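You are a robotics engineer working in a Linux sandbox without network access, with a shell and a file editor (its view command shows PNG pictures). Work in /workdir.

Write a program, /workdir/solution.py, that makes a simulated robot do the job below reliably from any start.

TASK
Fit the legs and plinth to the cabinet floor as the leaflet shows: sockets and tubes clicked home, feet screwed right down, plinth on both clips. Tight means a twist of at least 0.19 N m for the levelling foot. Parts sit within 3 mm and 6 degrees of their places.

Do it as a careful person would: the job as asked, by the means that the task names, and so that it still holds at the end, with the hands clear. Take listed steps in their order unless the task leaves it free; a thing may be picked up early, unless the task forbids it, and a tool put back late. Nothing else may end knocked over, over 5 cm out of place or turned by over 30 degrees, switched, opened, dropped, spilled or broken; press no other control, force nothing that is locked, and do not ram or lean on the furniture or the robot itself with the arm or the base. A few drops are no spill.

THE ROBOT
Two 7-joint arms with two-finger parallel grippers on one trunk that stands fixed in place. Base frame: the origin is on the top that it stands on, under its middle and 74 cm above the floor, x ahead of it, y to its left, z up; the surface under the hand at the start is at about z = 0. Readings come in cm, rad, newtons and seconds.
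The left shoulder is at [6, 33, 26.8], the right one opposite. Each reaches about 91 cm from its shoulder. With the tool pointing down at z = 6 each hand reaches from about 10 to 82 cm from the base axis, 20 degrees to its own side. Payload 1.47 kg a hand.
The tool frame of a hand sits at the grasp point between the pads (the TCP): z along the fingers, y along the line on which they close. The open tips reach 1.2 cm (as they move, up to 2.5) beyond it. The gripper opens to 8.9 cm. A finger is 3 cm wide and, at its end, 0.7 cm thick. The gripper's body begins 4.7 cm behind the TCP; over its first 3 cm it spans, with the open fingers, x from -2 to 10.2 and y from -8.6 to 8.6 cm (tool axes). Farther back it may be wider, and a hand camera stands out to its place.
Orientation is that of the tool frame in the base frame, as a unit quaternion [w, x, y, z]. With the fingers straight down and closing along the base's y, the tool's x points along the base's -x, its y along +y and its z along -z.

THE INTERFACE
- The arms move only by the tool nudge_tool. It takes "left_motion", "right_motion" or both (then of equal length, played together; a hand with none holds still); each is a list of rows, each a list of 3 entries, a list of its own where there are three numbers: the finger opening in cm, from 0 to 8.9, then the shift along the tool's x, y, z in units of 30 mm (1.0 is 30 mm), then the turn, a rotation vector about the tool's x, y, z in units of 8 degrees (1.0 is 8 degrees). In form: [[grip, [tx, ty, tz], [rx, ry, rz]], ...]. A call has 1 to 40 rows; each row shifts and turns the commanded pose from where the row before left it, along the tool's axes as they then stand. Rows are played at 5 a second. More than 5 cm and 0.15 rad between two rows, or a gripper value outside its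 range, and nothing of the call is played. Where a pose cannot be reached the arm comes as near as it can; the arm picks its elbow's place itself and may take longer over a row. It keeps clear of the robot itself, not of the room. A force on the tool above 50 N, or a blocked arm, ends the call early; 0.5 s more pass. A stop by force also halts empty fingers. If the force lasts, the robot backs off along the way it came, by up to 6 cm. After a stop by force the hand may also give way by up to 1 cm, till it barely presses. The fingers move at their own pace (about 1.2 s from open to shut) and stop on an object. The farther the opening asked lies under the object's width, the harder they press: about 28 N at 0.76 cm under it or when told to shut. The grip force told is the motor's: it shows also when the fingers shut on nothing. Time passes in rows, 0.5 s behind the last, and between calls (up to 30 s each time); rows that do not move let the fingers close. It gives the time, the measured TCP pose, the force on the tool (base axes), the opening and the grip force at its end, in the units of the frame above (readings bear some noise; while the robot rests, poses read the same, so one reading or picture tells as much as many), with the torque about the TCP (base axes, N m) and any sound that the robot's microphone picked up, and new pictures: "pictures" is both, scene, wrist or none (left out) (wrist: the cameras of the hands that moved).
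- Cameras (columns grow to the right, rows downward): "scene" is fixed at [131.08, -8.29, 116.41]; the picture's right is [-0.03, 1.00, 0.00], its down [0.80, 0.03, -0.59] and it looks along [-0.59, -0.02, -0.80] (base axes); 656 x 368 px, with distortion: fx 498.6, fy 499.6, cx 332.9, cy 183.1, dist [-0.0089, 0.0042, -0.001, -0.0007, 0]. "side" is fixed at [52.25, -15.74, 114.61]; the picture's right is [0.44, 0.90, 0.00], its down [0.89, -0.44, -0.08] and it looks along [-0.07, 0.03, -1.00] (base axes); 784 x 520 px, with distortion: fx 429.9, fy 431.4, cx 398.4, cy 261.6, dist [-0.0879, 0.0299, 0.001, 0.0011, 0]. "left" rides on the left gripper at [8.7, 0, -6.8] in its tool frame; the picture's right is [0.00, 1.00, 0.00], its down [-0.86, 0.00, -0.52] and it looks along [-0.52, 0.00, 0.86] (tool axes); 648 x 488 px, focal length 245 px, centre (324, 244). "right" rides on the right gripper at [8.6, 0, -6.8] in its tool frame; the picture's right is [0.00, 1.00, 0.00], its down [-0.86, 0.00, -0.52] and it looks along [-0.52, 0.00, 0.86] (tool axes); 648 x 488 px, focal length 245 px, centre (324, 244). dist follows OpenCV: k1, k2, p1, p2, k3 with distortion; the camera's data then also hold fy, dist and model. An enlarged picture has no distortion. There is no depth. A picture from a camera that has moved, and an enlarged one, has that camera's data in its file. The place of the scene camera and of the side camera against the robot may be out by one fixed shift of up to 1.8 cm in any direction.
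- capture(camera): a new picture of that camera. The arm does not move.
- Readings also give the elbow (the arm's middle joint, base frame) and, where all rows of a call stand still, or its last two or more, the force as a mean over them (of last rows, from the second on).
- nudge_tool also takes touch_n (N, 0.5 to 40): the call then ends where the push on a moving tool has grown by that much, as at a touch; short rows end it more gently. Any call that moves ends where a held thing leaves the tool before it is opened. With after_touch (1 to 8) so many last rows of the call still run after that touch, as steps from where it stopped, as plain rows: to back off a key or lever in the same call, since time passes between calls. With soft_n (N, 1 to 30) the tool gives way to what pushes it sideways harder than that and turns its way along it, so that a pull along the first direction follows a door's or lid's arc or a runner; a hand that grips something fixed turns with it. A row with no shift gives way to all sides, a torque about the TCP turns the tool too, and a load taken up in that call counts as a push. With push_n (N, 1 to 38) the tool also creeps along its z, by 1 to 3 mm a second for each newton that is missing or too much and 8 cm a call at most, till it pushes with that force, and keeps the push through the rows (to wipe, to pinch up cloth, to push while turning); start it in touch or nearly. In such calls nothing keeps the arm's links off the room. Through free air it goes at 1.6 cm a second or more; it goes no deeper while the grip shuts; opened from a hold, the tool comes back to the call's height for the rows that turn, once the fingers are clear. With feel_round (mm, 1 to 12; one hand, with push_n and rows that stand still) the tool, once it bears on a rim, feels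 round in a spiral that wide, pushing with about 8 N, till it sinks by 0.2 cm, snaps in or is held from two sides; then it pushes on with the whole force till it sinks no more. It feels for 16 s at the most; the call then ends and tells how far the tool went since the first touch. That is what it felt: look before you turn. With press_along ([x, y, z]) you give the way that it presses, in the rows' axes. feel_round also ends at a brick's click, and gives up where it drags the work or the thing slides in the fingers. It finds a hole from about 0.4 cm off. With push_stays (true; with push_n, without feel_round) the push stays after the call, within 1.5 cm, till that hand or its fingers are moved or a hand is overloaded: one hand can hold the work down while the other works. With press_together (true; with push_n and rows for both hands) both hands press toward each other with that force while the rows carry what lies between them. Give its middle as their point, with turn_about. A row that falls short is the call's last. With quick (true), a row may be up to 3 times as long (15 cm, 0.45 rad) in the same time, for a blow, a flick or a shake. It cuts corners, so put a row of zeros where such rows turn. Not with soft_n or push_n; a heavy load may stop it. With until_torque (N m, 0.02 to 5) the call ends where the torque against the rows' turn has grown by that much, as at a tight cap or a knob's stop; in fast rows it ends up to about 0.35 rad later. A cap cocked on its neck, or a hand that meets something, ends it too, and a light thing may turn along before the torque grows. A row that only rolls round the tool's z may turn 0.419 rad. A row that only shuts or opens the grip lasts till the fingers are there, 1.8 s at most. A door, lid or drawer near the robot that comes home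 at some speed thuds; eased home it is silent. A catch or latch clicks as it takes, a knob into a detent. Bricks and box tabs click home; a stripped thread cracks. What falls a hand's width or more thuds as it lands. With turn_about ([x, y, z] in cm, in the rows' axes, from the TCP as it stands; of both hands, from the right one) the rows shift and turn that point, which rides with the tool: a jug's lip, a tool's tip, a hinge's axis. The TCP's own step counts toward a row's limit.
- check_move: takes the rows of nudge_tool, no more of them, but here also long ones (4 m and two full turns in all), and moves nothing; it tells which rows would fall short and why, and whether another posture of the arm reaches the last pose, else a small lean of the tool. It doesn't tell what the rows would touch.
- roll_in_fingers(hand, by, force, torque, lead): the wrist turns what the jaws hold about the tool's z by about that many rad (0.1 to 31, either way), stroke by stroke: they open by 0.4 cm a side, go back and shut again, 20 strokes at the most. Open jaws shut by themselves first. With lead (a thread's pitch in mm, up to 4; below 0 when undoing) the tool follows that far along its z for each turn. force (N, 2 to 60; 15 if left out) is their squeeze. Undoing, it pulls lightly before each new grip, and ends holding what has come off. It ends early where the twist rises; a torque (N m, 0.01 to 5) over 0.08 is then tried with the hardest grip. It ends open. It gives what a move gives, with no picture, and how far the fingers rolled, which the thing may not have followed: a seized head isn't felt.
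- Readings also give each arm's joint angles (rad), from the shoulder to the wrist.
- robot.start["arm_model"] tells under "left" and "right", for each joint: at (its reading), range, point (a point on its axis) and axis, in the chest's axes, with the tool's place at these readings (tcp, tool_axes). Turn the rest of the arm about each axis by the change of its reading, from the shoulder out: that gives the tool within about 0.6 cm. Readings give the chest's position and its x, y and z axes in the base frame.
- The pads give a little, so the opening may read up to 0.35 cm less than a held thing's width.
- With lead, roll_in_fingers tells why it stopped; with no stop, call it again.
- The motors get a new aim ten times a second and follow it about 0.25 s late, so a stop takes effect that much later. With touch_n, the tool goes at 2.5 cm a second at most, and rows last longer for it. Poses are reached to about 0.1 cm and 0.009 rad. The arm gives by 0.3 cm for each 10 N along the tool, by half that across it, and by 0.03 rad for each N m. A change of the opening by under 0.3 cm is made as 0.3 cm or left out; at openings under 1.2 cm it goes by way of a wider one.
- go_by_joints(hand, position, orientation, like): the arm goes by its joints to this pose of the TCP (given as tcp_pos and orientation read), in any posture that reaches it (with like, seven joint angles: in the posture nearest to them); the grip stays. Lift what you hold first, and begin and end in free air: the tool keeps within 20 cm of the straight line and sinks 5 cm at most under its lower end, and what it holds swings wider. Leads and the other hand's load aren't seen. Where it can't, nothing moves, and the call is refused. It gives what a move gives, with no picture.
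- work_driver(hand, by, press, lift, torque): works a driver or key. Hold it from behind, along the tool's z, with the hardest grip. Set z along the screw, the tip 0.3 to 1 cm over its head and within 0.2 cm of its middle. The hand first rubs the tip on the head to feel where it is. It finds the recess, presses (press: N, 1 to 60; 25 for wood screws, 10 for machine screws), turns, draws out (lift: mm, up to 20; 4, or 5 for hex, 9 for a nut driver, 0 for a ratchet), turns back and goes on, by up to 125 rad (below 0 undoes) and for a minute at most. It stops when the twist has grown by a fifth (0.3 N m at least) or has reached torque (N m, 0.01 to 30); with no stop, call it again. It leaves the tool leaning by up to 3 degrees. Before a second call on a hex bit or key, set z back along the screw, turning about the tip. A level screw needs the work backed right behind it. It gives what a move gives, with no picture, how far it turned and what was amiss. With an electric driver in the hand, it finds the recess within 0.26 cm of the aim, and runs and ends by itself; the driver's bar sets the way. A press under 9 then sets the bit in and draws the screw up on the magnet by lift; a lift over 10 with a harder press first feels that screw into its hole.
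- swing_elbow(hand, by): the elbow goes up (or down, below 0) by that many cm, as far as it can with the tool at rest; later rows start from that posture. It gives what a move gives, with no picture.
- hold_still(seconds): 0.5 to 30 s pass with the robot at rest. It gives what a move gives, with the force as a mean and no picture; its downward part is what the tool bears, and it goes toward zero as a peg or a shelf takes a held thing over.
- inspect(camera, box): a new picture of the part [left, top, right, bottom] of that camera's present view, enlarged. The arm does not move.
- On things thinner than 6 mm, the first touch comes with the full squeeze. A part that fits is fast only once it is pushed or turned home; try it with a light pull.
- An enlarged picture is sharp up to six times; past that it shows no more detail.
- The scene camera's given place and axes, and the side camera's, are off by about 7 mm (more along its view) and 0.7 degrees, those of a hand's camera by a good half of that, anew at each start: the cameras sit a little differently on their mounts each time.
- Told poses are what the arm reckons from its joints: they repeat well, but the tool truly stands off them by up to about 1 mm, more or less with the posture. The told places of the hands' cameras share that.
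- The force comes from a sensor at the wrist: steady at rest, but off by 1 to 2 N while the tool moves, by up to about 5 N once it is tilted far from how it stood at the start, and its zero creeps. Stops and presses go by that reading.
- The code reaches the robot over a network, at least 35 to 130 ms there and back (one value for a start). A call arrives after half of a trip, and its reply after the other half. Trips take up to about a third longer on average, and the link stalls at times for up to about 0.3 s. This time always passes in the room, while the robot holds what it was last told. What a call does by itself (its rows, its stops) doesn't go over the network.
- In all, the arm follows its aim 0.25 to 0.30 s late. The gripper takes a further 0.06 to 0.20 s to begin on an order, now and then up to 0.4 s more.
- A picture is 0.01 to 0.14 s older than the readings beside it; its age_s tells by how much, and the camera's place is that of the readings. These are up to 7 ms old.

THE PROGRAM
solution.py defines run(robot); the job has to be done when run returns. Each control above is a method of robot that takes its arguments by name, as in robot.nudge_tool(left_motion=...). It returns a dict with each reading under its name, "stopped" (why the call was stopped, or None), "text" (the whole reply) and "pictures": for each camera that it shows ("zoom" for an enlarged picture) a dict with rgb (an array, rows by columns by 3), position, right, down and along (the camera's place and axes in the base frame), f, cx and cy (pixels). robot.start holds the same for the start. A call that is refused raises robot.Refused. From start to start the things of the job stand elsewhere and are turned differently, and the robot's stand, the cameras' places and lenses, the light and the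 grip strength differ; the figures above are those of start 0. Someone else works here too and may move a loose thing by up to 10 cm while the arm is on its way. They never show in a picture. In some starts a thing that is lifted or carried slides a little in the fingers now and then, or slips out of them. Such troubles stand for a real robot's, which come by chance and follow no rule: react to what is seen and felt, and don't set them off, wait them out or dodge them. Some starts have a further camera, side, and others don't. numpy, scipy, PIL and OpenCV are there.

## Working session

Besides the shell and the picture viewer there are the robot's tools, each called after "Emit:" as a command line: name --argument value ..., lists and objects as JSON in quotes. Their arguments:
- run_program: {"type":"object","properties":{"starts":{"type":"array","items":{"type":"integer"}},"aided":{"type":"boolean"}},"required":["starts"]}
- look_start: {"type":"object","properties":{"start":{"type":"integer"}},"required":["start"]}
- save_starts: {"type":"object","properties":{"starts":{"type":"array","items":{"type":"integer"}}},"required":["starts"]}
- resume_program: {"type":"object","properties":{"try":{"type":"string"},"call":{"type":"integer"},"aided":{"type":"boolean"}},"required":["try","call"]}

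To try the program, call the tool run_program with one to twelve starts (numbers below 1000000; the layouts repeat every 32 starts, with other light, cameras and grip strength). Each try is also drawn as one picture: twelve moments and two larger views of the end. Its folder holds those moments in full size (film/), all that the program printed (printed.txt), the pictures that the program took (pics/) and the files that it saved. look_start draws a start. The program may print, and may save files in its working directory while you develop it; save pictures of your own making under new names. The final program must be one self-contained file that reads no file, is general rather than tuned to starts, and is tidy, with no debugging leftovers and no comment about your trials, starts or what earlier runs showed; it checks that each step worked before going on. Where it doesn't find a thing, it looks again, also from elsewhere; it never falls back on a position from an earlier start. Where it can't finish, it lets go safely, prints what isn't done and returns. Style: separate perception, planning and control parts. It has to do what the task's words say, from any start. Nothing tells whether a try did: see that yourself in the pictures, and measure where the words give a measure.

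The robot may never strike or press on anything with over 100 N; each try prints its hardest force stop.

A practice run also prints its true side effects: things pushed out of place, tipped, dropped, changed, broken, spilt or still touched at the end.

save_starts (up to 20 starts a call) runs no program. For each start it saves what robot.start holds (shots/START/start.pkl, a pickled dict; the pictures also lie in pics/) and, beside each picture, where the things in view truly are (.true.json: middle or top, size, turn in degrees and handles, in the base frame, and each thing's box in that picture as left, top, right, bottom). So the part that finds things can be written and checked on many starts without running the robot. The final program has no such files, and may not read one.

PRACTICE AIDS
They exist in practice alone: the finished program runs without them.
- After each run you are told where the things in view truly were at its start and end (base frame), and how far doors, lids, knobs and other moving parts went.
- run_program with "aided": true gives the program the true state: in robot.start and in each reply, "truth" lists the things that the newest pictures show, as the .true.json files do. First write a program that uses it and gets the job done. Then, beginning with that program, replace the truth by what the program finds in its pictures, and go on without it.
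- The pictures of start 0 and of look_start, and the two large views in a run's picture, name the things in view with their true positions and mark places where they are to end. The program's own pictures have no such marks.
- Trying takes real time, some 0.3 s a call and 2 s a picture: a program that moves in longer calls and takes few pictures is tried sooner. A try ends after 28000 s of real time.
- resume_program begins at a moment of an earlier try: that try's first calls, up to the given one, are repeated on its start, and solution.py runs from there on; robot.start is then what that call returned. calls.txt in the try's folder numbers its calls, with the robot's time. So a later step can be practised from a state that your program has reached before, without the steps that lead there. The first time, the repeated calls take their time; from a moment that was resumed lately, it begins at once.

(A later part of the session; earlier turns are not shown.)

```bash
cd /workdir && cat src/p4b.py
```

```text
class Fitter:
    """Does the job step by step, and keeps track of where the things are."""

    def __init__(self, robot):
        readings = dict(robot.start)
        DBG.prepare(robot, readings)  #DBG
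        self.arms = {hand: Arm(robot, hand, readings) for hand in HANDS}
        self.things = [Thing(shape, pose()) for shape in (MAST, BEHIND, UNSEEN)]
        self.things += [Thing(COLUMN, pose(arm.kinematics.shoulder * (1, 1, 0))) for arm in self.arms.values()]
        self.panels = {}        # the panel's pose as each arm reckons it
        self.missing = [SOCKET, TUBE, FOOT] * 4 + [CLIP] * 2
        self.placed = {}        # (shape, station) -> the thing that was put there
        self.doubted = []       # things that may not be where they were last seen
        self.misled = []        # tool poses from which things did not look as expected
        self.studied = []       # tubes whose ends have been told apart
        self.active = self.arms["right"]    # the arm that last took something
        self.to_do = [(shape, station) for shape in SEATS for station in range({CLIP: 2, PLINTH: 1}.get(shape, 4))]

    # ---- getting about

    def other(self, arm):
        return next(other for other in self.arms.values() if other is not arm)

    def without(self, *things):
        return [thing for thing in self.things if thing not in things]

    def of(self, *shapes):
        return [thing for thing in self.things if thing.shape in shapes]

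    def loose(self, shapes=SEATS):
        return [thing for thing in self.without(*self.placed.values()) if thing.shape in shapes]

    def space(self, arm, *ignored):
        """The arm's room once the other arm, unless it holds something, is parked."""
        other = self.other(arm)
        body = other.body(other.joints if other.load else other.parked)
        return Space(arm.kinematics, self.without(arm.load, *ignored), body, arm.barred)

    def travel(self, arm, joints):
        other = self.other(arm)
        space = Space(arm.kinematics, self.without(arm.load), other.body(other.joints))
        route = space.route(arm.joints, joints, arm.outline())
        try:
            if route is None:
                raise Refusal(f"the {arm.hand} arm has no clear way")
            for posture in route:
                DBG.maybe_drop(arm, posture)  #DBG
                arm.swing(posture)
        except Refusal:
            arm.barred.append(joints)
            DBG.say(" BARRED", route is None, arm.joints.round(3).tolist(), joints.round(3).tolist(), arm.gap)  #DBG
            raise

    def park(self, arm):
        if not arm.is_at(PARKING[arm.hand], 1.0):
            self.travel(arm, arm.parked)

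    def go_to(self, arm, tool):
        joints, reachable = arm.kinematics.solve(tool[None], spare=0.01)
        if not reachable[0]:
            raise Refusal(f"the {arm.hand} arm cannot reach its goal")
        self.travel(arm, joints[0])

    def go_over(self, thing, gap):
        """Bring a hand upright over a thing's axis, its fingertips 1 cm above the top; gives the arm and the pose."""
        top = thing.pose @ pose((2 * thing.shape.centre[2] + tip_reach(gap) + 1.0) * Z)
        tools = top @ turn(Z, rad(np.arange(0, 360, 15))) @ DOWN
        for arm in (self.active, self.other(self.active)):
            if found := nearest_posture(self.space(arm), arm.joints, tools, hand_balls(gap)):
                self.active = arm
                self.park(self.other(arm))
                arm.set_gap(gap)
                self.travel(arm, found[1])
                return arm, tools[found[0]]
        raise Setback(f"there is no room for a hand over the {thing.shape.name}")

    # ---- finding things

    def tour(self, arm, target, count, details=(None,), **placing):
        """Views of a target from several sides: at each, one enlarged round each set of points in `details`."""
        postures = viewpoints(self.space(arm), arm.camera.told, arm.joints, target, count, **placing)
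        views, other = [], self.other(arm)
        if postures and not other.load:
            self.park(other)
        for joints in postures:
            with suppress(Refusal):
                self.travel(arm, joints)
                arm.set_gap(FULL_OPEN)
                views += [arm.look(other, points) for points in details]
        return views

    def find_panel(self):
        """A first, rough pose of the panel, which may be out by half a turn."""
        arm, other = self.arms["right"], self.arms["left"]
        for each in (arm, other):
            each.move(raised(each.tool, max(33 - each.tool[2, 3], 0)), step=3.0)
        self.park(other)
        for x, y, z, yaw in ((45, -5, 40, 50), (45, -5, 33, 140), (40, 15, 36, 180), (48, -28, 36, 180)):
            self.go_to(arm, pose([x, y, z]) @ turn(Z, rad(yaw)) @ DOWN @ turn(Y, rad(18)))
            if match := match_holes(arm.look(other)):
                return match[0]
        raise Setback("the cabinet floor was not found")

    def survey(self):
        """Calibrate both cameras on the panel's holes, then find everything on the table."""
        panel, views = self.find_panel(), {}
        for hand, zones in (("right", ((-25, 22, 3), (-33, -3, 5))), ("left", ((32, 3, 4),))):
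            arm, holes = self.arms[hand], apply(panel, HOLES)
            views[hand] = self.tour(arm, holes.mean(axis=0), 4, aside=20, details=(None, holes))
            panel = calibrate(arm.camera, views[hand], heading(panel))
            if not self.panels:
                panel = face_plinth_side(panel, views[hand])
                self.things += [Thing(PANEL, panel), Thing(BEYOND, panel)]
            for x, y, count in zones:
                views[hand] += self.tour(arm, apply(panel, [x, y, PANEL_TOP]), count)
            self.panels[hand] = calibrate(arm.camera, views[hand], heading(panel))
        self.find_fixtures([view for view in views["right"] + views["left"] if view.is_wide])

    def find_fixtures(self, views):
        """Find the leaflet and the plinth, looking from more places until both are seen, then the parts."""
        panel, arm = self.panels["right"], self.arms["right"]
        unseen = self.of(UNSEEN)
        for shape in (LEAFLET, PLINTH):
            for x, y in ((-20, 30), (-38, 0), (5, 30), (None, None)):
                found = Survey(views, panel, *BENCH).find([shape], self.without(*unseen))
                if found or x is None:
                    break
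                views += self.tour(arm, apply(panel, [x, y, 0]), 3, span=46.0)
            if not found:
                raise Setback(f"the {shape.name} was not found")
            self.things += found
        self.things = self.without(*unseen)
        for stand, thing in zip((EASEL, RACK), self.of(LEAFLET, PLINTH)):
            self.things.append(Thing(stand, pose(thing.pose[:3, 3] * (1, 1, 0)) @ turn(Z, heading(thing.pose))))
        self.note_parts(Survey(views, panel, *BENCH))

    def note_parts(self, survey, fallen=False):
        survey.allow_for({*self.of(MAST, COLUMN, LEAFLET, PLINTH), *self.placed.values()})
        for thing in survey.find(self.missing, self.things, fallen):
            self.things.append(thing)
            self.missing.remove(thing.shape)
        DBG.world(self)  #DBG

    def best_placed(self, spot):
        """The arm that can best look round this spot."""
        return min(self.arms.values(), key=lambda arm: abs(np.linalg.norm((spot - arm.kinematics.shoulder)[:2]) - 38))

    def search(self, middle, radius=18.0):
        """Look round a place, and find anew all the small loose parts that are there."""
        arm = self.best_placed(middle)
        views = self.tour(arm, middle * (1, 1, 0) + 3 * Z, 5, span=30.0)
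        if len(views) < 4:
            views += self.tour(self.other(arm), middle * (1, 1, 0), 4)
        for thing in self.loose(SMALL):
            if np.abs(thing.centre - middle)[:2].max() < radius:
                self.forget(thing)
        reach = np.full(2, radius + 8)
        DBG.search(self, views, middle)  #DBG
        self.note_parts(Survey(views, pose(middle * (1, 1, 0)), -reach, reach), fallen=True)

    def forget(self, thing):
        self.things.remove(thing)
        self.missing.append(thing.shape)

    def find_again(self, thing):
        if thing.shape is PLINTH:
            return self.find_plinth(thing)
        self.forget(thing)
        self.search(thing.centre)

    def find_plinth(self, plinth):
        """Find where the plinth stands; until then, the arms keep clear of its last place."""
        views, others = [], self.without(plinth, *self.of(RACK, CLIP))
        for middle in (plinth.top, self.of(RACK)[0].centre, self.of(PANEL)[0].centre):
            views += self.tour(self.arms["right"], middle, 4, span=40.0)
            if found := Survey(views, self.panels["right"], *BENCH).find([PLINTH], others, fallen=True):
                plinth.pose = found[0].pose
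                return
        raise DeadEnd("the plinth was not found standing anywhere")

    def search_widely(self, shape):
        """Unless a loose part of this shape is known, search the whole table for one, twice if need be."""
        zones = (-30, -3), (28, -3), (0, 0), (-25, 20), (25, 20), (-48, 5), (0, 25), (48, -3)
        for shift, zone in itertools.product(((0, 0), (4, -7)), zones):
            if not self.loose([shape]):
                self.search(apply(self.panels["right"], [*np.add(zone, shift), 0]))
        if not self.loose([shape]):
            raise DeadEnd(f"no loose {shape.name} was found on the table")

    def study_tubes(self):
        """Look closely at the loose tubes to learn which end of each is the tapered one."""
        while tubes := [tube for tube in self.loose([TUBE]) if tube not in self.studied]:
            tubes = [tube for tube in tubes if np.linalg.norm(tube.centre - tubes[0].centre) < 24]
            middle, outlines = np.mean([tube.centre for tube in tubes], axis=0), [tube.corners for tube in tubes]
            views = self.tour(self.best_placed(middle), middle, 3, span=28.0, details=outlines)
            for n, tube in enumerate(tubes):
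                ways, shares = tell_ends(tube, views[n::len(tubes)], self.without(tube))
                DBG.say(" ends", tube.centre.round(), shares.round(2).tolist())  #DBG
                if len(shares) < 2 or shares.mean(axis=0).max() < 0.55:
                    self.doubted = [tube]
                    raise Setback("a tube is not where it was")
                standing = lean(tube.pose) < 0.5
                tube.pose = ways[np.argmax(shares.sum(axis=0) + (0.2 * standing, 0))]
                self.studied.append(tube)

    # ---- moving parts

    def place_of(self, shape, station, hand, height):
        if shape is PLINTH:
            a, b = (apply(self.placed[CLIP, n].pose, PIN_OUT * Y) for n in range(2))
            between = pose([*(a + b)[:2] / 2, height]) @ turn(Z, np.arctan2(a[1] - b[1], a[0] - b[0]))
            return between @ pose(EYE_OUT * Y)
        return self.panels[hand] @ pose([*STATIONS[station], height])

    def centring(self, plinth_pose):
        """The shift that brings the plinth midway between the legs."""
        panel = self.panels["right"]
        return pose(panel[:3, 0] * ((panel - plinth_pose)[:3, 3] @ panel[:3, 0]))

    def spaces(self, thing):
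        """Each arm's room for handling this thing, the arm that is already at work first."""
        return {arm.hand: self.space(arm, thing) for arm in (self.active, self.other(self.active))}

    def seize(self, thing, transfer):
        """Look at the thing from just above it, then close the fingers on it."""
        arm = self.active = self.arms[transfer.hand]
        DBG.say("take", thing.shape.name, thing.centre.round(1), transfer.hand, transfer.dbg, np.degrees([tilt(thing.pose @ transfer.grasp), tilt(transfer.target @ transfer.grasp)]).round())  #DBG
        self.park(self.other(arm))
        arm.set_gap(transfer.opening)
        away = BACK_OFF
        if thing.shape is PLINTH:       # it is seen best from as high as the arm reaches
            heights = away + np.arange(1, 5)
            away += arm.kinematics.solve(raised(thing.pose @ transfer.grasp, heights), spare=0.04)[1].sum()
        self.go_to(arm, backed_off(thing.pose @ transfer.grasp, away))
        view = arm.look(self.other(arm))
        seen, share = fit_resting(thing, [view], self.without(thing), 0.6)
        DBG.fit("pre", view, thing, seen, share, self.without(thing))  #DBG
        self.doubted = [near for near in self.loose() if np.linalg.norm(near.centre - thing.centre) < 22
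                        and has_gone(near, view, self.without(near))]
        if self.doubted or share < 0.4:
            self.doubted = self.doubted or [thing]
            if any(arm.is_at(tool, 1.0) for tool in self.misled):
                arm.barred.append(arm.joints)
            self.misled.append(arm.tool)
            raise Setback(f"a {self.doubted[0].shape.name} is not where it was")
        thing.pose, tool = seen.pose, seen.pose @ transfer.grasp
        if room_to_take(self.space(arm, thing), tool[None], transfer.width)[1][0] < 0.03:
            raise Setback(f"the {thing.shape.name} has to be taken another way")
        self.doubted = [thing]
        try:
            arm.move(backed_off(tool, away - 0.5))
            if arm.move(tool, step=0.5, touch=6) and distance(arm.tool, tool) > 0.25:
                raise Setback(f"the fingers met something on their way to the {thing.shape.name}")
            arm.grasp(thing, inverse(transfer.grasp), transfer.width)
        except Setback:
            arm.set_gap(transfer.opening)
            arm.move(backed_off(tool, away))
            arm.barred.append(arm.joints)
            raise
        return arm

    def take(self, thing, transfer):
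        """Pick a thing up, and bring it away from the table's edge."""
        arm = self.seize(thing, transfer)
        if thing.shape is PLINTH:
            self.carry_low(arm, transfer.target)
            return arm
        space, panel = self.space(arm), self.panels[arm.hand]
        DBG.say(" up", apply(inverse(panel), arm.tool[:3, 3]).round(), apply(inverse(panel), way_up(space, panel, arm.tool, arm.outline())[:3, 3]).round())  #DBG
        arm.move(way_up(space, panel, arm.tool, arm.outline()), step=1.2)
        goal = raised(transfer.target, BACK_OFF) @ transfer.grasp
        for joints in way_inland(space, panel, arm.joints, goal, arm.outline()):
            with suppress(Refusal):
                self.travel(arm, joints)
        return arm

    def carry_low(self, arm, target):
        """Carry the plinth to beside its target, slowly and so low that it cannot fall out of the fingers' reach."""
        def level(T):
            return pose([*T[:2, 3], seat.rest + seat.stroke]) @ turn(Z, heading(T)) @ inverse(arm.held)

        def lift():
            arm.move(level(arm.load.pose), step=0.6)
            self.watch(arm)
            arm.move(level(arm.load.pose), step=0.6)

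        seat = SEATS[PLINTH]
< truncated lines 290-446 >
...) + 0.1 and distance(there.pose, thing.pose) > 8

        def nearness(thing):
            return min(np.linalg.norm(thing.centre - part.centre) for part in parts)

        for serves, part in itertools.product((at_once, in_two_moves), parts):
            if part.shape in SMALL and self.stage(part, serves):
                return
        for thing in sorted(self.loose(SMALL), key=nearness):
            if nearness(thing) < 14 and self.stage(thing, out_of_the_way):
                return
        if any(part.shape in SMALL and self.shove(part) for part in parts):
            return
        for arm in self.arms.values():
            arm.barred.clear()
        self.doubted = parts[:1]
        raise Setback(f"no {parts[0].shape.name} can be taken where it lies")

    def clear_place(self, fitted):
        """Move loose parts away from where this one is to be."""
        for thing in self.loose(SMALL):
            if thing in self.things and overlap(thing, fitted) > -1.0:
                if not self.stage(thing, lambda there: overlap(there, fitted) < -1.5):
                    self.shove(thing)

    def choose(self, shape, station):
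        """A loose part for this station and the transfer that brings it there; parts are restaged if need be."""
        def merit(part, transfer):
            lies_on_something = part.corners[:, 2].min() > 0.8
            return transfer.merit + 0.03 * (transfer.hand == self.active.hand) + lies_on_something

        seat = SEATS[shape]
        targets = look_alikes(shape, self.place_of(shape, station, "right", seat.rest))
        self.clear_place(Thing(shape, targets[0]))
        for _ in range(4):
            self.search_widely(shape)
            if shape is TUBE:
                self.study_tubes()
            plans = [(thing, transfer) for thing in self.loose([shape])
                     if (transfer := plan_transfer(self.spaces(thing), thing, targets, seat.stroke))]
            if plans:
                return max(plans, key=lambda plan: merit(*plan))
            self.make_way(self.loose([shape]), targets, seat.stroke)
        raise Setback(f"no way was found to bring a {shape.name} to its place")

    def bring(self, shape, station):
        """Fetch a part and put it loosely into its place."""
        seat = SEATS[shape]
        thing, transfer = self.choose(shape, station)
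        arm = self.take(thing, transfer)
        arm.clicks = 0
        for (kind, number), fitted in self.placed.items():
            fitted.pose[:2, 3] = self.place_of(kind, number, arm.hand, 0)[:2, 3]
        place = self.place_of(shape, station, arm.hand, seat.rest)
        mate = {SOCKET: Thing(HOLE_GROUP, raised(place, PANEL_TOP - seat.rest)), PLINTH: None,
                TUBE: self.placed.get((SOCKET, station))}.get(shape, self.placed.get((TUBE, station)))
        self.insert(arm, look_alikes(shape, place, 5), seat, mate)
        self.placed[shape, station], self.doubted = thing, []
        if shape is PLINTH:
            arm.settle(self.centring(place) @ arm.tool)
        self.let_go(arm)
        thing.pose = place

    # ---- fastening

    def reject(self, thing, complaint):
        """A part does not sit as it should: count it as loose again, and as one to be looked for."""
        step = next(step for step, part in self.placed.items() if part is thing)
        del self.placed[step]
        if step not in self.to_do:
            self.to_do.insert(0, step)
        self.doubted = [thing]
        raise Setback(f"the {thing.shape.name} {complaint}")

    def click_home(self, thing):
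        """Press on a socket's or tube's rim with the fingertips until it snaps in."""
        wall = thing.shape.pieces[0]
        arm, tool = self.go_over(thing, round(wall.half[0] + wall.bore - 0.8, 1))
        arm.clicks = 0
        on_rim = arm.move(raised(tool, -1.6), step=0.3, touch=4) and arm.is_at(raised(tool, -1.0), 0.6)
        z0 = arm.tool[2, 3]  #DBG
        for force in (25, 31, 38):
            if on_rim and not arm.clicks:
                arm.push(force, soft_n=2)
                DBG.say(" press", force, arm.clicks, round(z0 - tool[2, 3], 2), round(arm.tool[2, 3] - tool[2, 3], 2))  #DBG
        if on_rim and not arm.clicks:
            arm.move(raised(arm.tool, -0.25), step=0.04, touch=6)
        arm.move(raised(tool, 2.0))
        if not arm.clicks:
            self.reject(thing, "did not click")

    def screw_down(self, foot):
        """Run the foot down its thread in long strokes, then tighten it."""
        width, seat = 2 * FOOT.pieces[0].half[0], SEATS[FOOT]
        arm, tool = self.go_over(foot, width + 1.0)
        arm.move(raised(tool, -2.4), step=0.5, touch=6)
        to_turn = 2 * np.pi * ((foot.pose[2, 3] - seat.home) / THREAD_PITCH - 0.45)
        while to_turn > 0.1:
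            way = arm.kinematics.signs[6]
            arm.set_gap(width + 1.0)
            arm.roll(-2.7 - way * arm.joints[6])
            arm.settle(pose([*tool[:2, 3], arm.tool[2, 3]]) @ turn(Z, heading(arm.tool) + np.pi) @ DOWN)
            arm.set_gap(width - 1.0)
            if arm.gap < width - 0.7:
                arm.set_gap(width + 1.0)
                arm.move(raised(tool, 2.0))
                self.reject(foot, "is not on its tube")
            stopped = arm.roll(min(to_turn, 5.4), push_n=4, until_torque=0.2)["stopped"]
            DBG.say(" stroke", (arm.tool - tool)[:3, 3].round(2), arm.joints[6], arm.readings[arm.hand + "_torque"], arm.readings[arm.hand + "_contact_force"], stopped)  #DBG
            to_turn = 0 if stopped else to_turn - 5.4
        foot.pose[2, 3] = seat.home
        arm.set_gap(width + 1.0)
        arm.roll(-1.5 - arm.kinematics.signs[6] * arm.joints[6])
        reply = arm.call("roll_in_fingers", hand=arm.hand, by=25, force=20, torque=TIGHT, lead=10 * THREAD_PITCH)
        DBG.say(" roll", (arm.tool - tool)[:3, 3].round(2), reply["stopped"], reply["text"][-45:])  #DBG
        arm.asked_gap = float(width + 1.2)
        arm.move(raised(arm.tool, 5.0))
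        if "torque asked" not in (reply["stopped"] or ""):
            raise Setback("the foot did not come tight")

    def measure(self, thing):
        """Look closely at a part in its seat and note just where it sits; tells whether it was seen there."""
        for arm in (self.arms["right"], self.arms["left"]):
            views = self.tour(arm, thing.top, 3, details=[thing.corners], span=27.0)
            seen, share = fit_seated(thing, views, self.without(thing))
            for view in views: DBG.fit("meas", view, thing, seen, share, self.without(thing), self.panels[arm.hand], view is not views[0])  #DBG
            if share > 0.45 and distance(seen.pose, thing.pose) < 0.5:
                thing.pose = seen.pose
                return True
        return False

    def swing_clip(self, clip, goal):
        """Take a clip by its pin and swing it round its tube toward the goal, by 45 degrees at most."""
        def arc():
            angle = np.clip(rotation_between(clip.pose, goal)[2], *rad([-45, 45]))
            return clip.pose @ turn(Z, np.linspace(0, angle, int(abs(angle) / 0.2) + 2)[1:])

        if transfer := plan_transfer(self.spaces(clip), clip, arc()[-1:], BACK_OFF, BY_THE_PIN):
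            arm = self.seize(clip, transfer)
            for stop in arc():
                arm.settle(stop @ transfer.grasp)
            self.let_go(arm)
            clip.pose = pose(goal[:3, 3]) @ turn(Z, heading(clip.pose))

    def aim_clip(self, station):
        """Turn a clip until its pin points straight at the plinth's side."""
        clip, goal = self.placed[CLIP, station], self.place_of(CLIP, station, "right", SEATS[CLIP].home)
        for allowed in rad([2.5, 2.5, 4.5]):
            if not (self.measure(clip) or (FOOT, station) in self.placed):      # under a foot it cannot come off
                self.reject(clip, "is not on its tube")
            if abs(rotation_between(clip.pose, goal)[2]) < allowed:
                return
            with suppress(Refusal):
                self.swing_clip(clip, goal)
        raise Setback("a clip's pin does not point at the plinth's side")

    def locate_legs(self):
        """Take the panel's pose anew from its legs: it has play in its frame, and the screwing shifts it."""
        legs = Thing(LEGS, self.panels["right"])
        views = self.tour(self.arms["right"], legs.top, 3, details=[legs.corners], span=32.0)
        seen, share = fit_resting(legs, views, self.of(PLINTH, CLIP), 0.4)
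        for view in views: DBG.fit("LEGS", view, legs, seen, share, [], None, view is not views[0])  #DBG
        if share > 0.4:
            self.panels["right"] = seen.pose

    def ready_clips(self):
        """Aim both clips for the plinth; a plinth that has missed them goes back to its rack first."""
        rack = raised(self.of(RACK)[0].pose, RACK_FLOOR)
        for plinth in self.loose([PLINTH]):
            if distance(plinth.pose, self.place_of(PLINTH, 0, "right", PANEL_TOP)) < 8:
                if transfer := plan_transfer(self.spaces(plinth), plinth, rack[None], BACK_OFF):
                    self.put_aside(self.seize(plinth, transfer))
                    self.find_plinth(plinth)
        self.locate_legs()
        for station in range(2):
            self.aim_clip(station)

    def check_seated(self, thing):
        """Look whether a part stands where it was fastened."""
        view = self.active.look(self.other(self.active), thing.corners)
        seen, share = fit_resting(thing, [view], self.without(thing), 0.6)
        DBG.fit("seat", view, thing, seen, share, self.without(thing))  #DBG
        if not (share > 0.5 and distance(seen.pose, thing.pose) < 0.4 or self.measure(thing)):
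            self.reject(thing, "is not in its place")

    def check_plinth(self, plinth):
        """Look whether both pins stand in the plinth's eyes."""
        clips = [self.placed[CLIP, n] for n in range(2)]
        if not self.measure(plinth):
            self.reject(plinth, "is not in its place")
        for clip in clips:
            self.measure(clip)
        pins = np.array([apply(clip.pose, PIN_OUT * Y) for clip in clips])
        eyes = apply(plinth.pose, grid(STATIONS[:2, 0], [-EYE_OUT], [0]))
        DBG.say(" pin-eye", (pins - eyes).round(2).tolist())  #DBG
        if np.linalg.norm((pins - eyes)[:, :2], axis=1).max() > 0.8:
            self.reject(plinth, "is not on both pins")

    def align_plinth(self, plinth):
        """Slide the plinth along, the clips turning with it, until it is midway between the legs."""
        for allowed in (0.11, 0.13, 0.22):
            self.check_plinth(plinth)
            shift = self.centring(plinth.pose)
            DBG.say(" off centre", shift[:3, 3].round(2))  #DBG
            if distance(shift, pose()) < allowed:
                return
            if transfer := plan_transfer(self.spaces(plinth), plinth, plinth.pose[None], BACK_OFF):
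                arm = self.seize(plinth, transfer)
                arm.settle(shift @ arm.tool)
                self.let_go(arm)
                plinth.pose = self.centring(plinth.pose) @ plinth.pose
        raise Setback("the plinth is not midway between the legs")

    def fit(self, shape, station):
        """One step of the leaflet: bring a part, fasten it and check it."""
        if (shape, station) not in self.placed:
            if shape is PLINTH:
                self.ready_clips()
            self.bring(shape, station)
        thing = self.placed[shape, station]
        if shape in (SOCKET, TUBE) and not self.active.clicks:
            self.click_home(thing)
        elif shape is FOOT:
            self.screw_down(thing)
        thing.pose[2, 3] = SEATS[shape].home
        if shape is CLIP:
            self.aim_clip(station)
        elif shape is PLINTH:
            self.align_plinth(thing)
        else:
            self.check_seated(thing)

    # ---- the whole job

    def search_the_work(self, shape, station):
        """A part that is found nowhere else may have fallen into its place, or onto what has been fitted."""
        seat, panel = SEATS[shape], self.panels["right"]
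        thing = Thing(shape, self.place_of(shape, station, self.active.hand, seat.rest if shape is FOOT else seat.home))
        if self.measure(thing):
            self.placed[shape, station] = thing
        else:
            views = self.tour(self.arms["right"], apply(panel, 6 * Z), 5, span=34.0)
            thing = views and find_perched(shape, views, panel, self.things)
        if thing:
            self.things.append(thing)
            self.missing.remove(shape)

    def recover(self, shape, station):
        """After a setback: put down what is held, and look again for what may have moved."""
        if self.active.load in self.placed.values():
            self.let_go(self.active)
        elif self.active.load:
            self.put_aside(self.active)
        while self.doubted:
            thing = self.doubted.pop()
            if thing in self.loose():
                self.find_again(thing)
        if shape in self.missing and (shape, station) not in self.placed:
            self.search_the_work(shape, station)

    def next_step(self):
        """The next step in the leaflet's order; stations far from the parts come first."""
        shape = self.to_do[0][0]
        parts = [thing.pose for thing in self.loose([shape])]
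        return max((step for step in self.to_do if step[0] is shape),
                   key=lambda step: sum(distance(self.place_of(*step, "right", 0), part) for part in parts))

    def work(self):
        DBG.resume(self)  #DBG
        self.survey()
        step, setbacks = None, Counter()
        while self.to_do:
            if step not in self.to_do or step[0] is not self.to_do[0][0]:
                DBG.checkpoint(self)  #DBG
                step = self.next_step()
            try:
                self.recover(*step)
                self.fit(*step)
                self.to_do.remove(step)
            except Setback as setback:
                setbacks[step] += 1
                if setbacks[step] >= ATTEMPTS or isinstance(setback, DeadEnd):
                    raise
                print(f"Trying again: {setback}.")

    def withdraw(self):
        """Set down gently whatever is still held, and take both hands away from the work."""
        for arm in (self.active, self.other(self.active)):
            with suppress(Setback):
                if arm.load:
                    arm.move(raised(arm.tool, -arm.tool[2, 3]), step=0.5, touch=4)
            with suppress(Setback):
                if arm.load:
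                    self.let_go(arm)
            with suppress(Setback):
                self.park(arm)


def run(robot):
    fitter = Fitter(robot)
    try:
        fitter.work()
    except Setback as setback:
        print(f"Giving up: {setback}.")
        print("Not done:", ", ".join(f"{shape.name} {station + 1}" for shape, station in fitter.to_do))
    finally:
        DBG.end(fitter)  #DBG
        fitter.withdraw()
```

```bash
cd /workdir && sed -n 286,450p src/p4b.py
```

```text
            self.watch(arm)
            arm.move(level(arm.load.pose), step=0.6)

        seat = SEATS[PLINTH]
        lift()
        for stop in plinth_lane(self.place_of(PLINTH, 0, arm.hand, seat.rest), arm.load.pose, target):
            for tries_left in range(3, -1, -1):
                if not arm.move(level(stop), step=1.0, touch=5):
                    break
                DBG.say(" carry stopped", arm.load.centre.round(1), arm.readings[arm.hand + "_contact_force"])  #DBG
                if not tries_left:
                    raise Setback("the plinth meets something on its way")
                lift()
            DBG.say(" carried", arm.joints[2], self.space(arm).room_at(arm.joints[None], arm.outline()))  #DBG
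            with suppress(Refusal):
                self.go_to(arm, arm.tool)       # brings the elbow back up
        lift()

    def note_hold(self, arm, views, frame=pose()):
        """Note how the load sits in the fingers; `frame` leads from the arm's reckoning to that of the views."""
        part, others = Thing(arm.load.shape, frame @ arm.load.pose), self.without(arm.load)
        seen, share = fit_held(part, frame @ arm.tool, views, others, arm.knocked)
        for view in views: DBG.fit("held", view, part, seen, share, others, arm.tool, view is not views[0])  #DBG
        if share > 0.35:
            arm.load.pose = inverse(frame) @ seen.pose
            arm.held = inverse(arm.tool) @ arm.load.pose

    def watch(self, arm):
        """See with the other arm's camera how the plinth sits in the fingers; the legs tie the two arms together."""
        other = self.other(arm)
        legs = Thing(LEGS, self.panels[other.hand])
        shown = np.vstack([arm.load.corners, legs.corners])
        if views := self.tour(other, arm.load.centre, 2, details=[shown], span=46.0, slants=(40, 48, 56)):
            seen, share = fit_edges(legs, views, [arm.load], freedoms_of(LEGS, (X, Y, Z)), 0.4)
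            DBG.fit("legs", views[0], legs, seen, share, [arm.load], arm.tool)  #DBG
            self.note_hold(arm, views, (seen if share > 0.3 else legs).pose @ inverse(self.panels[arm.hand]))
        self.park(other)

    def sight(self, arm, mate):
        """See how the part sits in the fingers; gives by how much its mate is off from where it was expected."""
        if arm.load.shape is PLINTH:
            self.watch(arm)
            return np.zeros(3)
        view = arm.look(self.other(arm), np.vstack([thing.corners for thing in (arm.load, mate) if thing]))
        self.note_hold(arm, [view])
        if mate:
            others = self.without(mate, *self.of(PANEL))
            seen, share = fit_edges(mate, [view], others, freedoms_of(mate.shape, (X, Y)), 0.25)
            DBG.fit("mate", view, mate, seen, share, others, arm.tool)  #DBG
            if share > 0.62:
                return seen.centre - mate.centre
        return np.zeros(3)

    def hover(self, arm, targets, height, mate=None):
        """Bring the held part over one of the target poses; gives the tool pose that would put it there."""
        for _ in range(4):
            target = plan_put(self.space(arm), arm.joints, arm.held, arm.width, targets, height)
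            if target is None:
                break
            with suppress(Refusal):
                self.go_to(arm, raised(target, height) @ inverse(arm.held))
                tool = pose(self.sight(arm, mate)) @ nearest_alike(arm.load, target) @ inverse(arm.held)
                if arm.is_at(raised(tool, height), 0.7):
                    return tool
        raise Setback(f"the {arm.load.shape.name} cannot be brought to its place as it is held")

    def insert(self, arm, targets, seat, mate):
        """Lower the held part into its seat; the targets are its poses where it comes to rest."""
        def height():
            return arm.load.pose[2, 3]

        def binds():
            """A clip that binds on its tube would lift the panel if pulled; once let go, it slides down."""
            depth = seat.mouth - height()
            return depth > 1.3 or depth > 0.3 and arm.move(raised(arm.tool, depth), step=0.15, touch=3.5)

        entered = seat.rest + min(0.5 * (seat.mouth - seat.rest), 0.5)
        for _ in range(3):
            tool = self.hover(arm, targets, seat.stroke, mate)
            arm.settle(raised(tool, seat.mouth + 0.5 - seat.rest))
            arm.move(raised(tool, max(seat.mouth - 1.0 - seat.rest, -0.1)), step=0.15, touch=4)
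            DBG.say(" enter", round(height(), 2))  #DBG
            if height() > max(seat.mouth - 0.7, entered):
                arm.push(8, feel_round=4)
                tool = raised(arm.tool, seat.rest - height())
            if entered < height() < seat.mouth - 0.3:
                arm.move(tool, step=0.4, touch=10)
            DBG.say(" in", round(height(), 2), arm.readings[arm.hand + "_contact_force"])  #DBG
            if height() < entered or arm.load.shape is CLIP and binds():
                return
            arm.knocked = True
            arm.move(raised(arm.tool, seat.rest + seat.stroke - height()), step=1.0)
        raise Setback(f"the {arm.load.shape.name} does not go into its place")

    def let_go(self, arm):
        """Open the fingers and lift them clear of the part, and of the leg that it is on."""
        top = max(thing.top[2] for thing in self.of(*SEATS)
                  if np.linalg.norm((thing.pose - arm.load.pose)[:2, 3]) < 1.0)
        arm.release()
        lowest = carry(arm.tool, hand_balls(arm.gap))[:, 2].min()
        arm.move(backed_off(arm.tool, np.clip(top + 1.5 - lowest, 2.0, 11.0)))

    def set_down(self, arm, targets):
        tool = self.hover(arm, targets, BACK_OFF)
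        arm.move(raised(tool, 0.6), step=0.5, touch=4)
        arm.move(raised(tool, -0.1), step=0.15, touch=3)
        self.let_go(arm)

    def put_aside(self, arm):
        """Set down what the arm holds: the plinth in its rack, a small part wherever there is room."""
        part = arm.load
        if part.shape is PLINTH:
            rack = raised(self.of(RACK)[0].pose, RACK_FLOOR)
            self.carry_low(arm, rack)
            return self.set_down(arm, rack[None])
        spots = free_spots(self.panels["right"], self.without(part), part.centre)
        gaps = 0, 0.7, 1.5, 3       # the fingertips may stand out below the part
        for gap, rest, spot in itertools.product(gaps, part.shape.rests, spots):
            targets = resting_poses(part.shape, rest, spot + gap * Z).reshape(-1, 4, 4)
            if plan_put(self.space(arm), arm.joints, arm.held, arm.width, targets, BACK_OFF) is not None:
                return self.set_down(arm, targets)
        raise Setback(f"there is no place to set the {part.shape.name} down")

    def stage(self, thing, serves):
        """Move a thing into the open, to a pose that `serves`; tells whether there was a way."""
        spots = free_spots(self.panels["right"], self.without(thing), thing.centre)
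        if transfer := plan_staging(self.spaces(thing), thing, spots, serves):
            self.set_down(self.take(thing, transfer), look_alikes(thing.shape, transfer.target))
            self.doubted = []
            if thing.shape.tips and lean(transfer.target) > 0.1:
                self.find_again(thing)
        return transfer is not None

    def shove(self, thing):
        """Push a thing that the fingers cannot get round into the open; tells whether there was a way."""
        for hand, space in self.spaces(thing).items():
            if stroke := plan_shove(space, self.panels[hand], thing):
                arm = self.active = self.arms[hand]
                DBG.say("shove", thing.shape.name, thing.centre.round(1), (stroke[1] - stroke[0])[:2, 3].round(1))  #DBG
                self.park(self.other(arm))
                arm.set_gap(0)
                self.go_to(arm, raised(stroke[0], BACK_OFF))
                self.doubted = [thing]
                if not arm.move(stroke[0], step=0.5, touch=5):
                    arm.move(stroke[1], step=0.3, touch=6)
                arm.move(raised(arm.tool, BACK_OFF))
                self.find_again(thing)
                return True
        return False

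    def make_way(self, parts, targets, stroke):
        """Set one of the parts down where it can be taken to a target or, failing that, what is in their way."""
        def at_once(there):
            return plan_transfer(self.spaces(part), there, targets, stroke)

        def in_two_moves(there):
            floor = there.corners[:, 2].min()
            return plan_staging(self.spaces(part), there, [np.r_[there.centre[:2], floor]], at_once)

        def out_of_the_way(there):
            return lean(there.pose) < lean(thing.pose) + 0.1 and distance(there.pose, thing.pose) > 8

        def nearness(thing):
            return min(np.linalg.norm(thing.centre - part.centre) for part in parts)
```

```bash
cd /workdir && cat src/p4a.py; ls runs/044_start297; ls runs/044_start297/pics | wc -l; sed -n 1,5p runs/044_start297/calls.txt | cut -c1-300
```

```text
# ======================================================================================
# Control
# ======================================================================================

ATTEMPTS = 10       # at any one step
STILL = [0.0, 0.0, 0.0]
PARKING = {"left": pose([28, 52, 36]) @ turn(Z, rad(220)) @ DOWN,
           "right": pose([38, -42, 38]) @ turn(Z, rad(165)) @ DOWN}


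class Arm:
    """One arm with its gripper and camera. `readings` is shared with the other arm."""

    def __init__(self, robot, hand, readings):
        self.robot, self.hand, self.readings = robot, hand, readings
        self.kinematics = Kinematics(readings["arm_model"][hand], np.array(readings["chest position"]))
        self.parked = self.kinematics.solve(PARKING[hand][None])[0][0]
        self.first_view = View(readings["pictures"][hand], None, self.gap, None)
        self.camera = Camera(inverse(self.tool) @ self.first_view.told)
        self.asked_gap, self.clicks = FULL_OPEN, 0
        self.knocked = False    # whether the load has met something since it was taken
        self.barred = []        # postures that the arm could not get to
        self.load, self.held, self.width = None, None, 0.0     # the thing held, its pose in the tool frame, its width

    @property
    def tool(self):
        quaternion = np.roll(self.readings[f"{self.hand}_orientation"], -1)
        return pose(self.readings[f"{self.hand}_tcp_pos"], Rotation.from_quat(quaternion).as_matrix())

    @property
    def joints(self):
        return np.array(self.readings[f"{self.hand}_joint angles"])

    @property
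    def gap(self):
        return round(float(np.clip(self.readings[f"{self.hand}_finger_gap"], 0, FULL_OPEN)), 1)

    def outline(self):
        """The balls round the hand and what it holds, in the tool frame."""
        load = [as_balls(apply(self.held, self.load.shape.skin))] if self.load else []
        return np.vstack(load + [hand_balls(self.gap)])

    def body(self, joints):
        """The balls round the whole arm in a posture."""
        hand = np.vstack([(0, -4, 0, 3), (0, 4, 0, 3), knuckle_balls(FULL_OPEN), PALM_BALLS[-10:]])
        return np.vstack([*self.kinematics.balls(joints), carry(self.kinematics.frames(joints)[-1], hand)])

    def call(self, control, **arguments):
        try:
            reply = getattr(self.robot, control)(**arguments)
        except self.robot.Refused as refusal:
            DBG.say('   > REFUSED', control, refusal)  #DBG
            raise Refusal(f"the robot refused {control}: {refusal}") from refusal
        self.readings.update(reply)
        self.clicks += reply["text"].count("snap")
        DBG.call(self, control, arguments, reply)  #DBG
        if self.load:
            self.load.pose = self.tool @ self.held
            if self.gap < self.width - 0.55:
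                name, self.load = self.load.shape.name, None
                raise Setback(f"the {name} has left the fingers")
        return reply

    def play(self, rows, **options):
        return self.call("nudge_tool", **{f"{self.hand}_motion": rows}, **options)

    def is_at(self, goal, within):
        return distance(self.tool, goal) < within and np.linalg.norm(rotation_between(self.tool, goal)) < within / 5

    def rows_to(self, goal, step):
        """Rows of at most `step` cm that lead straight to a tool pose."""
        shift, spin = apply(inverse(self.tool), goal[:3, 3]), rotation_between(self.tool, goal)
        count = min(int(max(np.linalg.norm(shift) / step, np.linalg.norm(spin) / 0.1)) + 1, 40)
        return [[self.asked_gap, (Rotation.from_rotvec(-spin * n / count).apply(shift) / count / 3).tolist(),
                 (np.degrees(spin) / count / 8).tolist()] for n in range(count)]

    def move(self, goal, step=2.0, touch=None):
        """Go straight to a tool pose. With `touch`, stop at that force and tell whether it was met."""
        for _ in range(3):
            stopped = self.play(self.rows_to(goal, step), **({"touch_n": touch} if touch else {}))["stopped"]
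            if "left the tool" in (stopped or ""):      # the fingers still hold it, or only came off a rim
                self.wait(0.5)
                stopped = None
            if stopped and touch:
                return True
            if self.is_at(goal, 0.6):
                return False
            if stopped:
                raise Setback(f"the {self.hand} hand fell short of its goal ({stopped})")
        raise Refusal(f"the {self.hand} hand cannot get to its goal")

    def settle(self, goal):
        """Go straight to a tool pose, and correct what the arm falls short of it."""
        for _ in range(3):
            if not self.is_at(goal, 0.04):
                self.move(goal)

    def swing(self, joints, splits=5):
        """Go to a posture by the joints. A swing that the robot refuses is made in halves, a short one straight."""
        goal = self.kinematics.frames(joints)[-1]
        try:
            reply = self.call("go_by_joints", hand=self.hand, position=goal[:3, 3].tolist(), like=joints.tolist(),
                              orientation=np.roll(Rotation.from_matrix(goal[:3, :3]).as_quat(), 1).tolist())
        except Refusal:
            if np.abs(joints - self.joints).max() < 0.25:
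                return self.move(goal)
            if not splits:
                raise
            self.swing((self.joints + joints) / 2, splits - 1)
            return self.swing(joints, splits - 1)
        if not self.is_at(goal, 1.0):
            self.wait(1.0)
            if not (splits and "left the tool" in (reply["stopped"] or "")):
                raise Setback(f"the {self.hand} arm stopped on its way ({reply['stopped']})")
            self.swing(joints, splits - 1)

    def wait(self, seconds):
        self.call("hold_still", seconds=seconds)

    def set_gap(self, gap):
        gap = float(min(gap, FULL_OPEN))
        if abs(gap - self.asked_gap) > 0.05:
            detour = [gap + (0.7 if gap < 5 else -0.7)] if abs(gap - self.asked_gap) < 0.35 else []
            self.asked_gap = gap
            self.play([[opening, STILL, STILL] for opening in detour + [gap]])

    def grasp(self, thing, held, width):
        self.set_gap(max(width - 1.0, 0) if width > 2.5 else 0)
        if not -0.5 < self.gap - width < 0.25:
            raise Setback(f"the fingers shut to {self.gap} cm on the {thing.shape.name}")
        self.load, self.held, self.width, self.knocked = thing, held, width, False

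    def release(self):
        thing, self.load = self.load, None
        self.set_gap(opening_to_leave(thing, self.tool, self.width))

    def push(self, force, **options):
        """Push straight down with this force; gives the robot's report."""
        down = (-self.tool[2, :3]).tolist()
        return self.play([[self.asked_gap, STILL, STILL]] * 12, push_n=force, press_along=down, **options)["text"]

    def roll(self, angle, **options):
        count = int(abs(angle) / 0.4) + 1
        return self.play([[self.asked_gap, STILL, [0.0, 0.0, float(np.degrees(angle)) / count / 8]]] * count, **options)

    def look(self, other, points=None):
        """A view from the hand's camera, enlarged round the points if some are given."""
        if points is None:
            picture = self.call("capture", camera=self.hand)["pictures"][self.hand]
        else:
            lens, local = self.first_view, apply(inverse(self.tool @ self.camera.told @ self.camera.error), points)
            pixels = local[:, :2] / np.maximum(local[:, 2:], 1) * lens.focal + lens.middle
            box = np.r_[np.clip(pixels.min(axis=0) - 25, 0, lens.size - 60),
                        np.clip(pixels.max(axis=0) + 25, 60, lens.size)]
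            picture = self.call("inspect", camera=self.hand, box=box.astype(int).tolist())["pictures"]["zoom"]
        arms = np.vstack([other.body(other.joints), self.kinematics.balls(self.joints)[0]])
        return DBG.view(View(picture, self.camera, self.gap, arms), self, picture)  #DBG
        return View(picture, self.camera, self.gap, arms)
calls.txt
film
film.png
pics
printed.txt
solution.py
288
1 0.8 s nudge_tool
2 2.0 s nudge_tool
3 5.6 s go_by_joints
4 12.4 s go_by_joints
5 12.5 s capture
```

```bash
cd /workdir && awk '{printf "%s:%s:%s ", $1,$2,substr($4,1,3)} END{print ""}' runs/044_start297/calls.txt | cut -c1500-5200; ls runs/044_start297/pics | grep -v json | tr '\n' ' ' | cut -c1-3000; cat tmp/pv.py
```

```text
 120:188.4:go_ 121:190.2:nud 122:193.1:nud 123:194.1:nud 124:195.2:hol 125:196.2:nud 126:196.2:ins 127:197.8:nud 128:200.5:go_ 129:200.6:cap 130:201.4:nud 131:204.0:nud 132:205.4:nud 133:207.0:nud 134:209.8:go_ 135:209.8:ins 136:212.2:nud 137:213.0:nud 138:213.7:nud 139:216.1:nud 140:217.1:nud 141:218.1:nud 142:219.3:nud 143:220.5:go_ 144:221.5:go_ 145:223.2:nud 146:226.7:nud 147:227.6:nud 148:228.7:hol 149:229.4:nud 150:229.6:ins 151:231.8:go_ 152:233.9:go_ 153:235.4:nud 154:235.5:ins 155:235.5:ins 156:235.6:ins 157:235.6:ins 158:238.0:go_ 159:238.1:ins 160:238.1:ins 161:238.2:ins 162:238.2:ins 163:241.5:go_ 164:241.6:ins 165:241.6:ins 166:241.7:ins 167:241.7:ins 168:245.3:nud 169:251.9:go_ 170:253.0:go_ 171:253.1:cap 172:253.9:nud 173:256.5:nud 174:257.9:nud 175:259.5:nud 176:261.2:go_ 177:262.8:go_ 178:262.9:ins 179:264.3:nud 180:265.1:nud 181:267.9:nud 182:269.3:nud 183:270.4:nud 184:271.8:nud 185:273.2:nud 186:274.1:go_ 187:275.6:nud 188:278.6:nud 189:279.5:nud 190:280.5:hol 191:281.3:nud 192:281.4:ins 193:283.6:nud 194:288.4:go_ 195:288.5:cap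 196:289.3:nud 197:291.7:nud 198:293.1:nud 199:294.7:nud 200:296.2:go_ 201:297.2:go_ 202:299.1:go_ 203:299.2:ins 204:300.5:nud 205:301.3:nud 206:303.9:nud 207:305.2:nud 208:306.4:nud 209:307.8:nud 210:309.0:nud 211:310.7:go_ 212:311.7:go_ 213:313.3:nud 214:316.8:nud 215:318.3:nud 216:319.1:nud 217:319.2:ins 218:323.9:nud 219:326.2:go_ 220:326.3:cap 221:327.1:nud 222:329.7:nud 223:331.1:nud 224:332.9:nud 225:334.3:go_ 226:336.5:go_ 227:336.5:ins 228:339.3:nud 229:341.5:nud 230:342.4:nud 231:343.5:nud 232:346.2:go_ 233:347.4:nud 234:350.2:go_ 235:350.2:cap 236:351.1:nud 237:353.7:nud 238:355.1:nud 239:356.8:nud 240:359.6:go_ 241:362.9:go_ 242:362.9:ins 243:364.2:nud 244:365.0:nud 245:365.9:nud 246:368.5:nud 247:369.9:nud 248:371.4:nud 249:372.8:nud 250:374.1:nud 251:377.3:go_ 252:379.0:go_ 253:380.8:nud 254:384.3:nud 255:385.3:nud 256:386.4:hol 257:388.1:nud 258:388.2:ins 259:394.7:go_ 260:396.1:nud 261:398.7:go_ 262:398.7:cap 263:399.6:nud 264:402.1:nud 265:403.5:nud 266:405.3:nud 267:406.8:go_ 268:408.7:go_ 269:411.6:go_ 270:411.6:ins 271:414.4:nud 272:416.0:nud 273:417.2:nud 274:418.2:nud 275:420.8:go_ 276:422.1:nud 277:425.1:go_ 278:425.2:cap 279:426.2:nud 280:428.6:nud 281:430.3:nud 282:432.7:nud 283:436.2:go_ 284:437.3:go_ 285:437.3:ins 286:438.8:nud 287:439.5:nud 288:440.3:nud 289:442.9:nud 290:444.3:nud 291:445.3:nud 292:446.7:nud 293:448.3:nud 294:449.3:go_ 295:451.3:go_ 296:453.2:nud 297:456.2:nud 298:459.2:nud 299:462.2:nud 300:464.2:nud 301:465.8:nud 302:466.8:hol 303:467.8:nud 304:470.3:go_ 305:474.1:go_ 306:475.7:nud 307:475.8:cap 308:478.2:go_ 309:478.2:cap 310:480.4:go_ 311:480.5:cap 312:483.0:go_ 313:483.1:cap 314:485.2:go_ 315:485.3:cap 316:490.6:go_ 317:490.6:ins 318:494.3:go_ 319:494.3:ins 320:495.8:go_ 321:495.8:ins 322:497.9:go_ 323:501.1:go_ 324:502.9:nud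 325:505.9:nud 326:509.5:nud 327:510.1:nud 328:512.1:nud 329:513.9:nud 330:516.3:go_ 331:518.5:go_ 332:518.6:cap 333:521.1:go_ 334:521.2:cap 335:525.0:go_ 336:525.0:cap 337:527.6:go_ 338:527.6:cap 339:529.8:go_ 340:529.9:cap 341:535.3:go_ 342:535.4:ins 343:539.2:go_ 344:539.2:ins 345:540.9:go_ 346:540.9:ins 347:543.8:go_ 348:546.9:go_ 349:548.8:nud 350:551.8:nud 351:555.3:nud 352:558.3:nud 353:560.8:nud 354:561.7:nud 355:562.8:hol 356:565.9:go_ 357:570.4:go_ 358:570.4:cap 359:572.8:go_ 360:572.9:cap 361:575.5:go_ 362:575.5:cap 363:577.7:go_ 364:577.8:cap 365:579.6:go_ 366:579.6:cap 367:585.1:go_ 368:585.1:ins 369:587.8:go_ 370:587.8:ins 371:590.5:go_ 372:590.5:ins 373:592.8:go_ 374:595.3:go_ 375:597.2:nud 376:600.2:nud 377:603.2:nud 378:606.2:nud 379:608.6:nud 380:609.6:nud 381:610.7:hol 382:613.1:go_ 383:615.3:go_ 384:
000_left.png 000_right.png 000_scene.png 000_side.png 007_right.png 009_right.png 010_zoom.png 013_right.png 014_zoom.png 016_right.png 017_zoom.png 020_right.png 021_zoom.png 023_right.png 025_right.png 028_right.png 030_right.png 033_right.png 035_right.png 037_right.png 040_right.png 044_left.png 045_zoom.png 047_left.png 048_zoom.png 050_left.png 051_zoom.png 054_left.png 055_zoom.png 057_left.png 059_left.png 062_left.png 064_left.png 069_right.png 076_zoom.png 093_zoom.png 097_right.png 104_zoom.png 120_zoom.png 125_left.png 133_zoom.png 148_zoom.png 152_left.png 158_zoom.png 175_zoom.png 179_zoom.png 180_zoom.png 181_zoom.png 182_zoom.png 184_zoom.png 185_zoom.png 186_zoom.png 187_zoom.png 190_zoom.png 191_zoom.png 192_zoom.png 193_zoom.png 197_right.png 205_zoom.png 220_zoom.png 224_right.png 232_zoom.png 247_zoom.png 251_right.png 258_zoom.png 267_left.png 276_zoom.png 293_zoom.png 297_right.png 306_zoom.png 315_left.png 322_zoom.png 346_right.png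 348_right.png 350_right.png 352_right.png 354_right.png 356_zoom.png 359_zoom.png 361_zoom.png 372_right.png 375_right.png 377_right.png 379_right.png 381_right.png 383_zoom.png 385_zoom.png 387_zoom.png 400_right.png 402_right.png 404_right.png 407_right.png 409_right.png 411_zoom.png 413_zoom.png 415_zoom.png 428_right.png 430_right.png 432_right.png 434_right.png 436_right.png 438_zoom.png 440_zoom.png 442_zoom.png 457_right.png 459_right.png 461_right.png 463_right.png 465_right.png 468_zoom.png 470_zoom.png 472_zoom.png 486_right.png 489_right.png 491_right.png 493_right.png 495_right.png 497_zoom.png 499_zoom.png 501_zoom.png 514_right.png 516_right.png 518_right.png 520_right.png 522_right.png 524_zoom.png 526_zoom.png 528_zoom.png 543_right.png 545_right.png 547_right.png 549_right.png 551_right.png 553_zoom.png 555_zoom.png 557_zoom.png 571_right.png 573_right.png 575_right.png 577_right.png 579_right.png 581_zoom.png 583_zoom.png 585_zoom.png 
# pv.py RUN cols size call...
import sys,glob,cv2,numpy as np
sys.path.insert(0,'/workdir'); from mont import mont
d='/workdir/runs/'+sys.argv[1]; size=int(sys.argv[3])
C=[l.split() for l in open(d+'/calls.txt')]; C=[c for c in C if c[3] in('capture','inspect')]
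F=[f for f in sorted(glob.glob(d+'/pics/*.png')) if '/000_' not in f]
print(len(C),len(F)); M={int(c[0]):(f,c[1]) for c,f in zip(C[::-1],F[::-1])}
ims=[]
for a in sys.argv[4:]:
    f,t=M[int(a)]; im=cv2.imread(f); k=size/max(im.shape); im=cv2.resize(im,None,fx=k,fy=k,interpolation=cv2.INTER_AREA)
    cv2.putText(im,'%s t%s %s'%(a,t,f.split('/')[-1]),(3,12),0,0.45,(0,255,255),1); ims.append(im)
mont(ims,'/workdir/tmp/m.png',int(sys.argv[2]),1)
```

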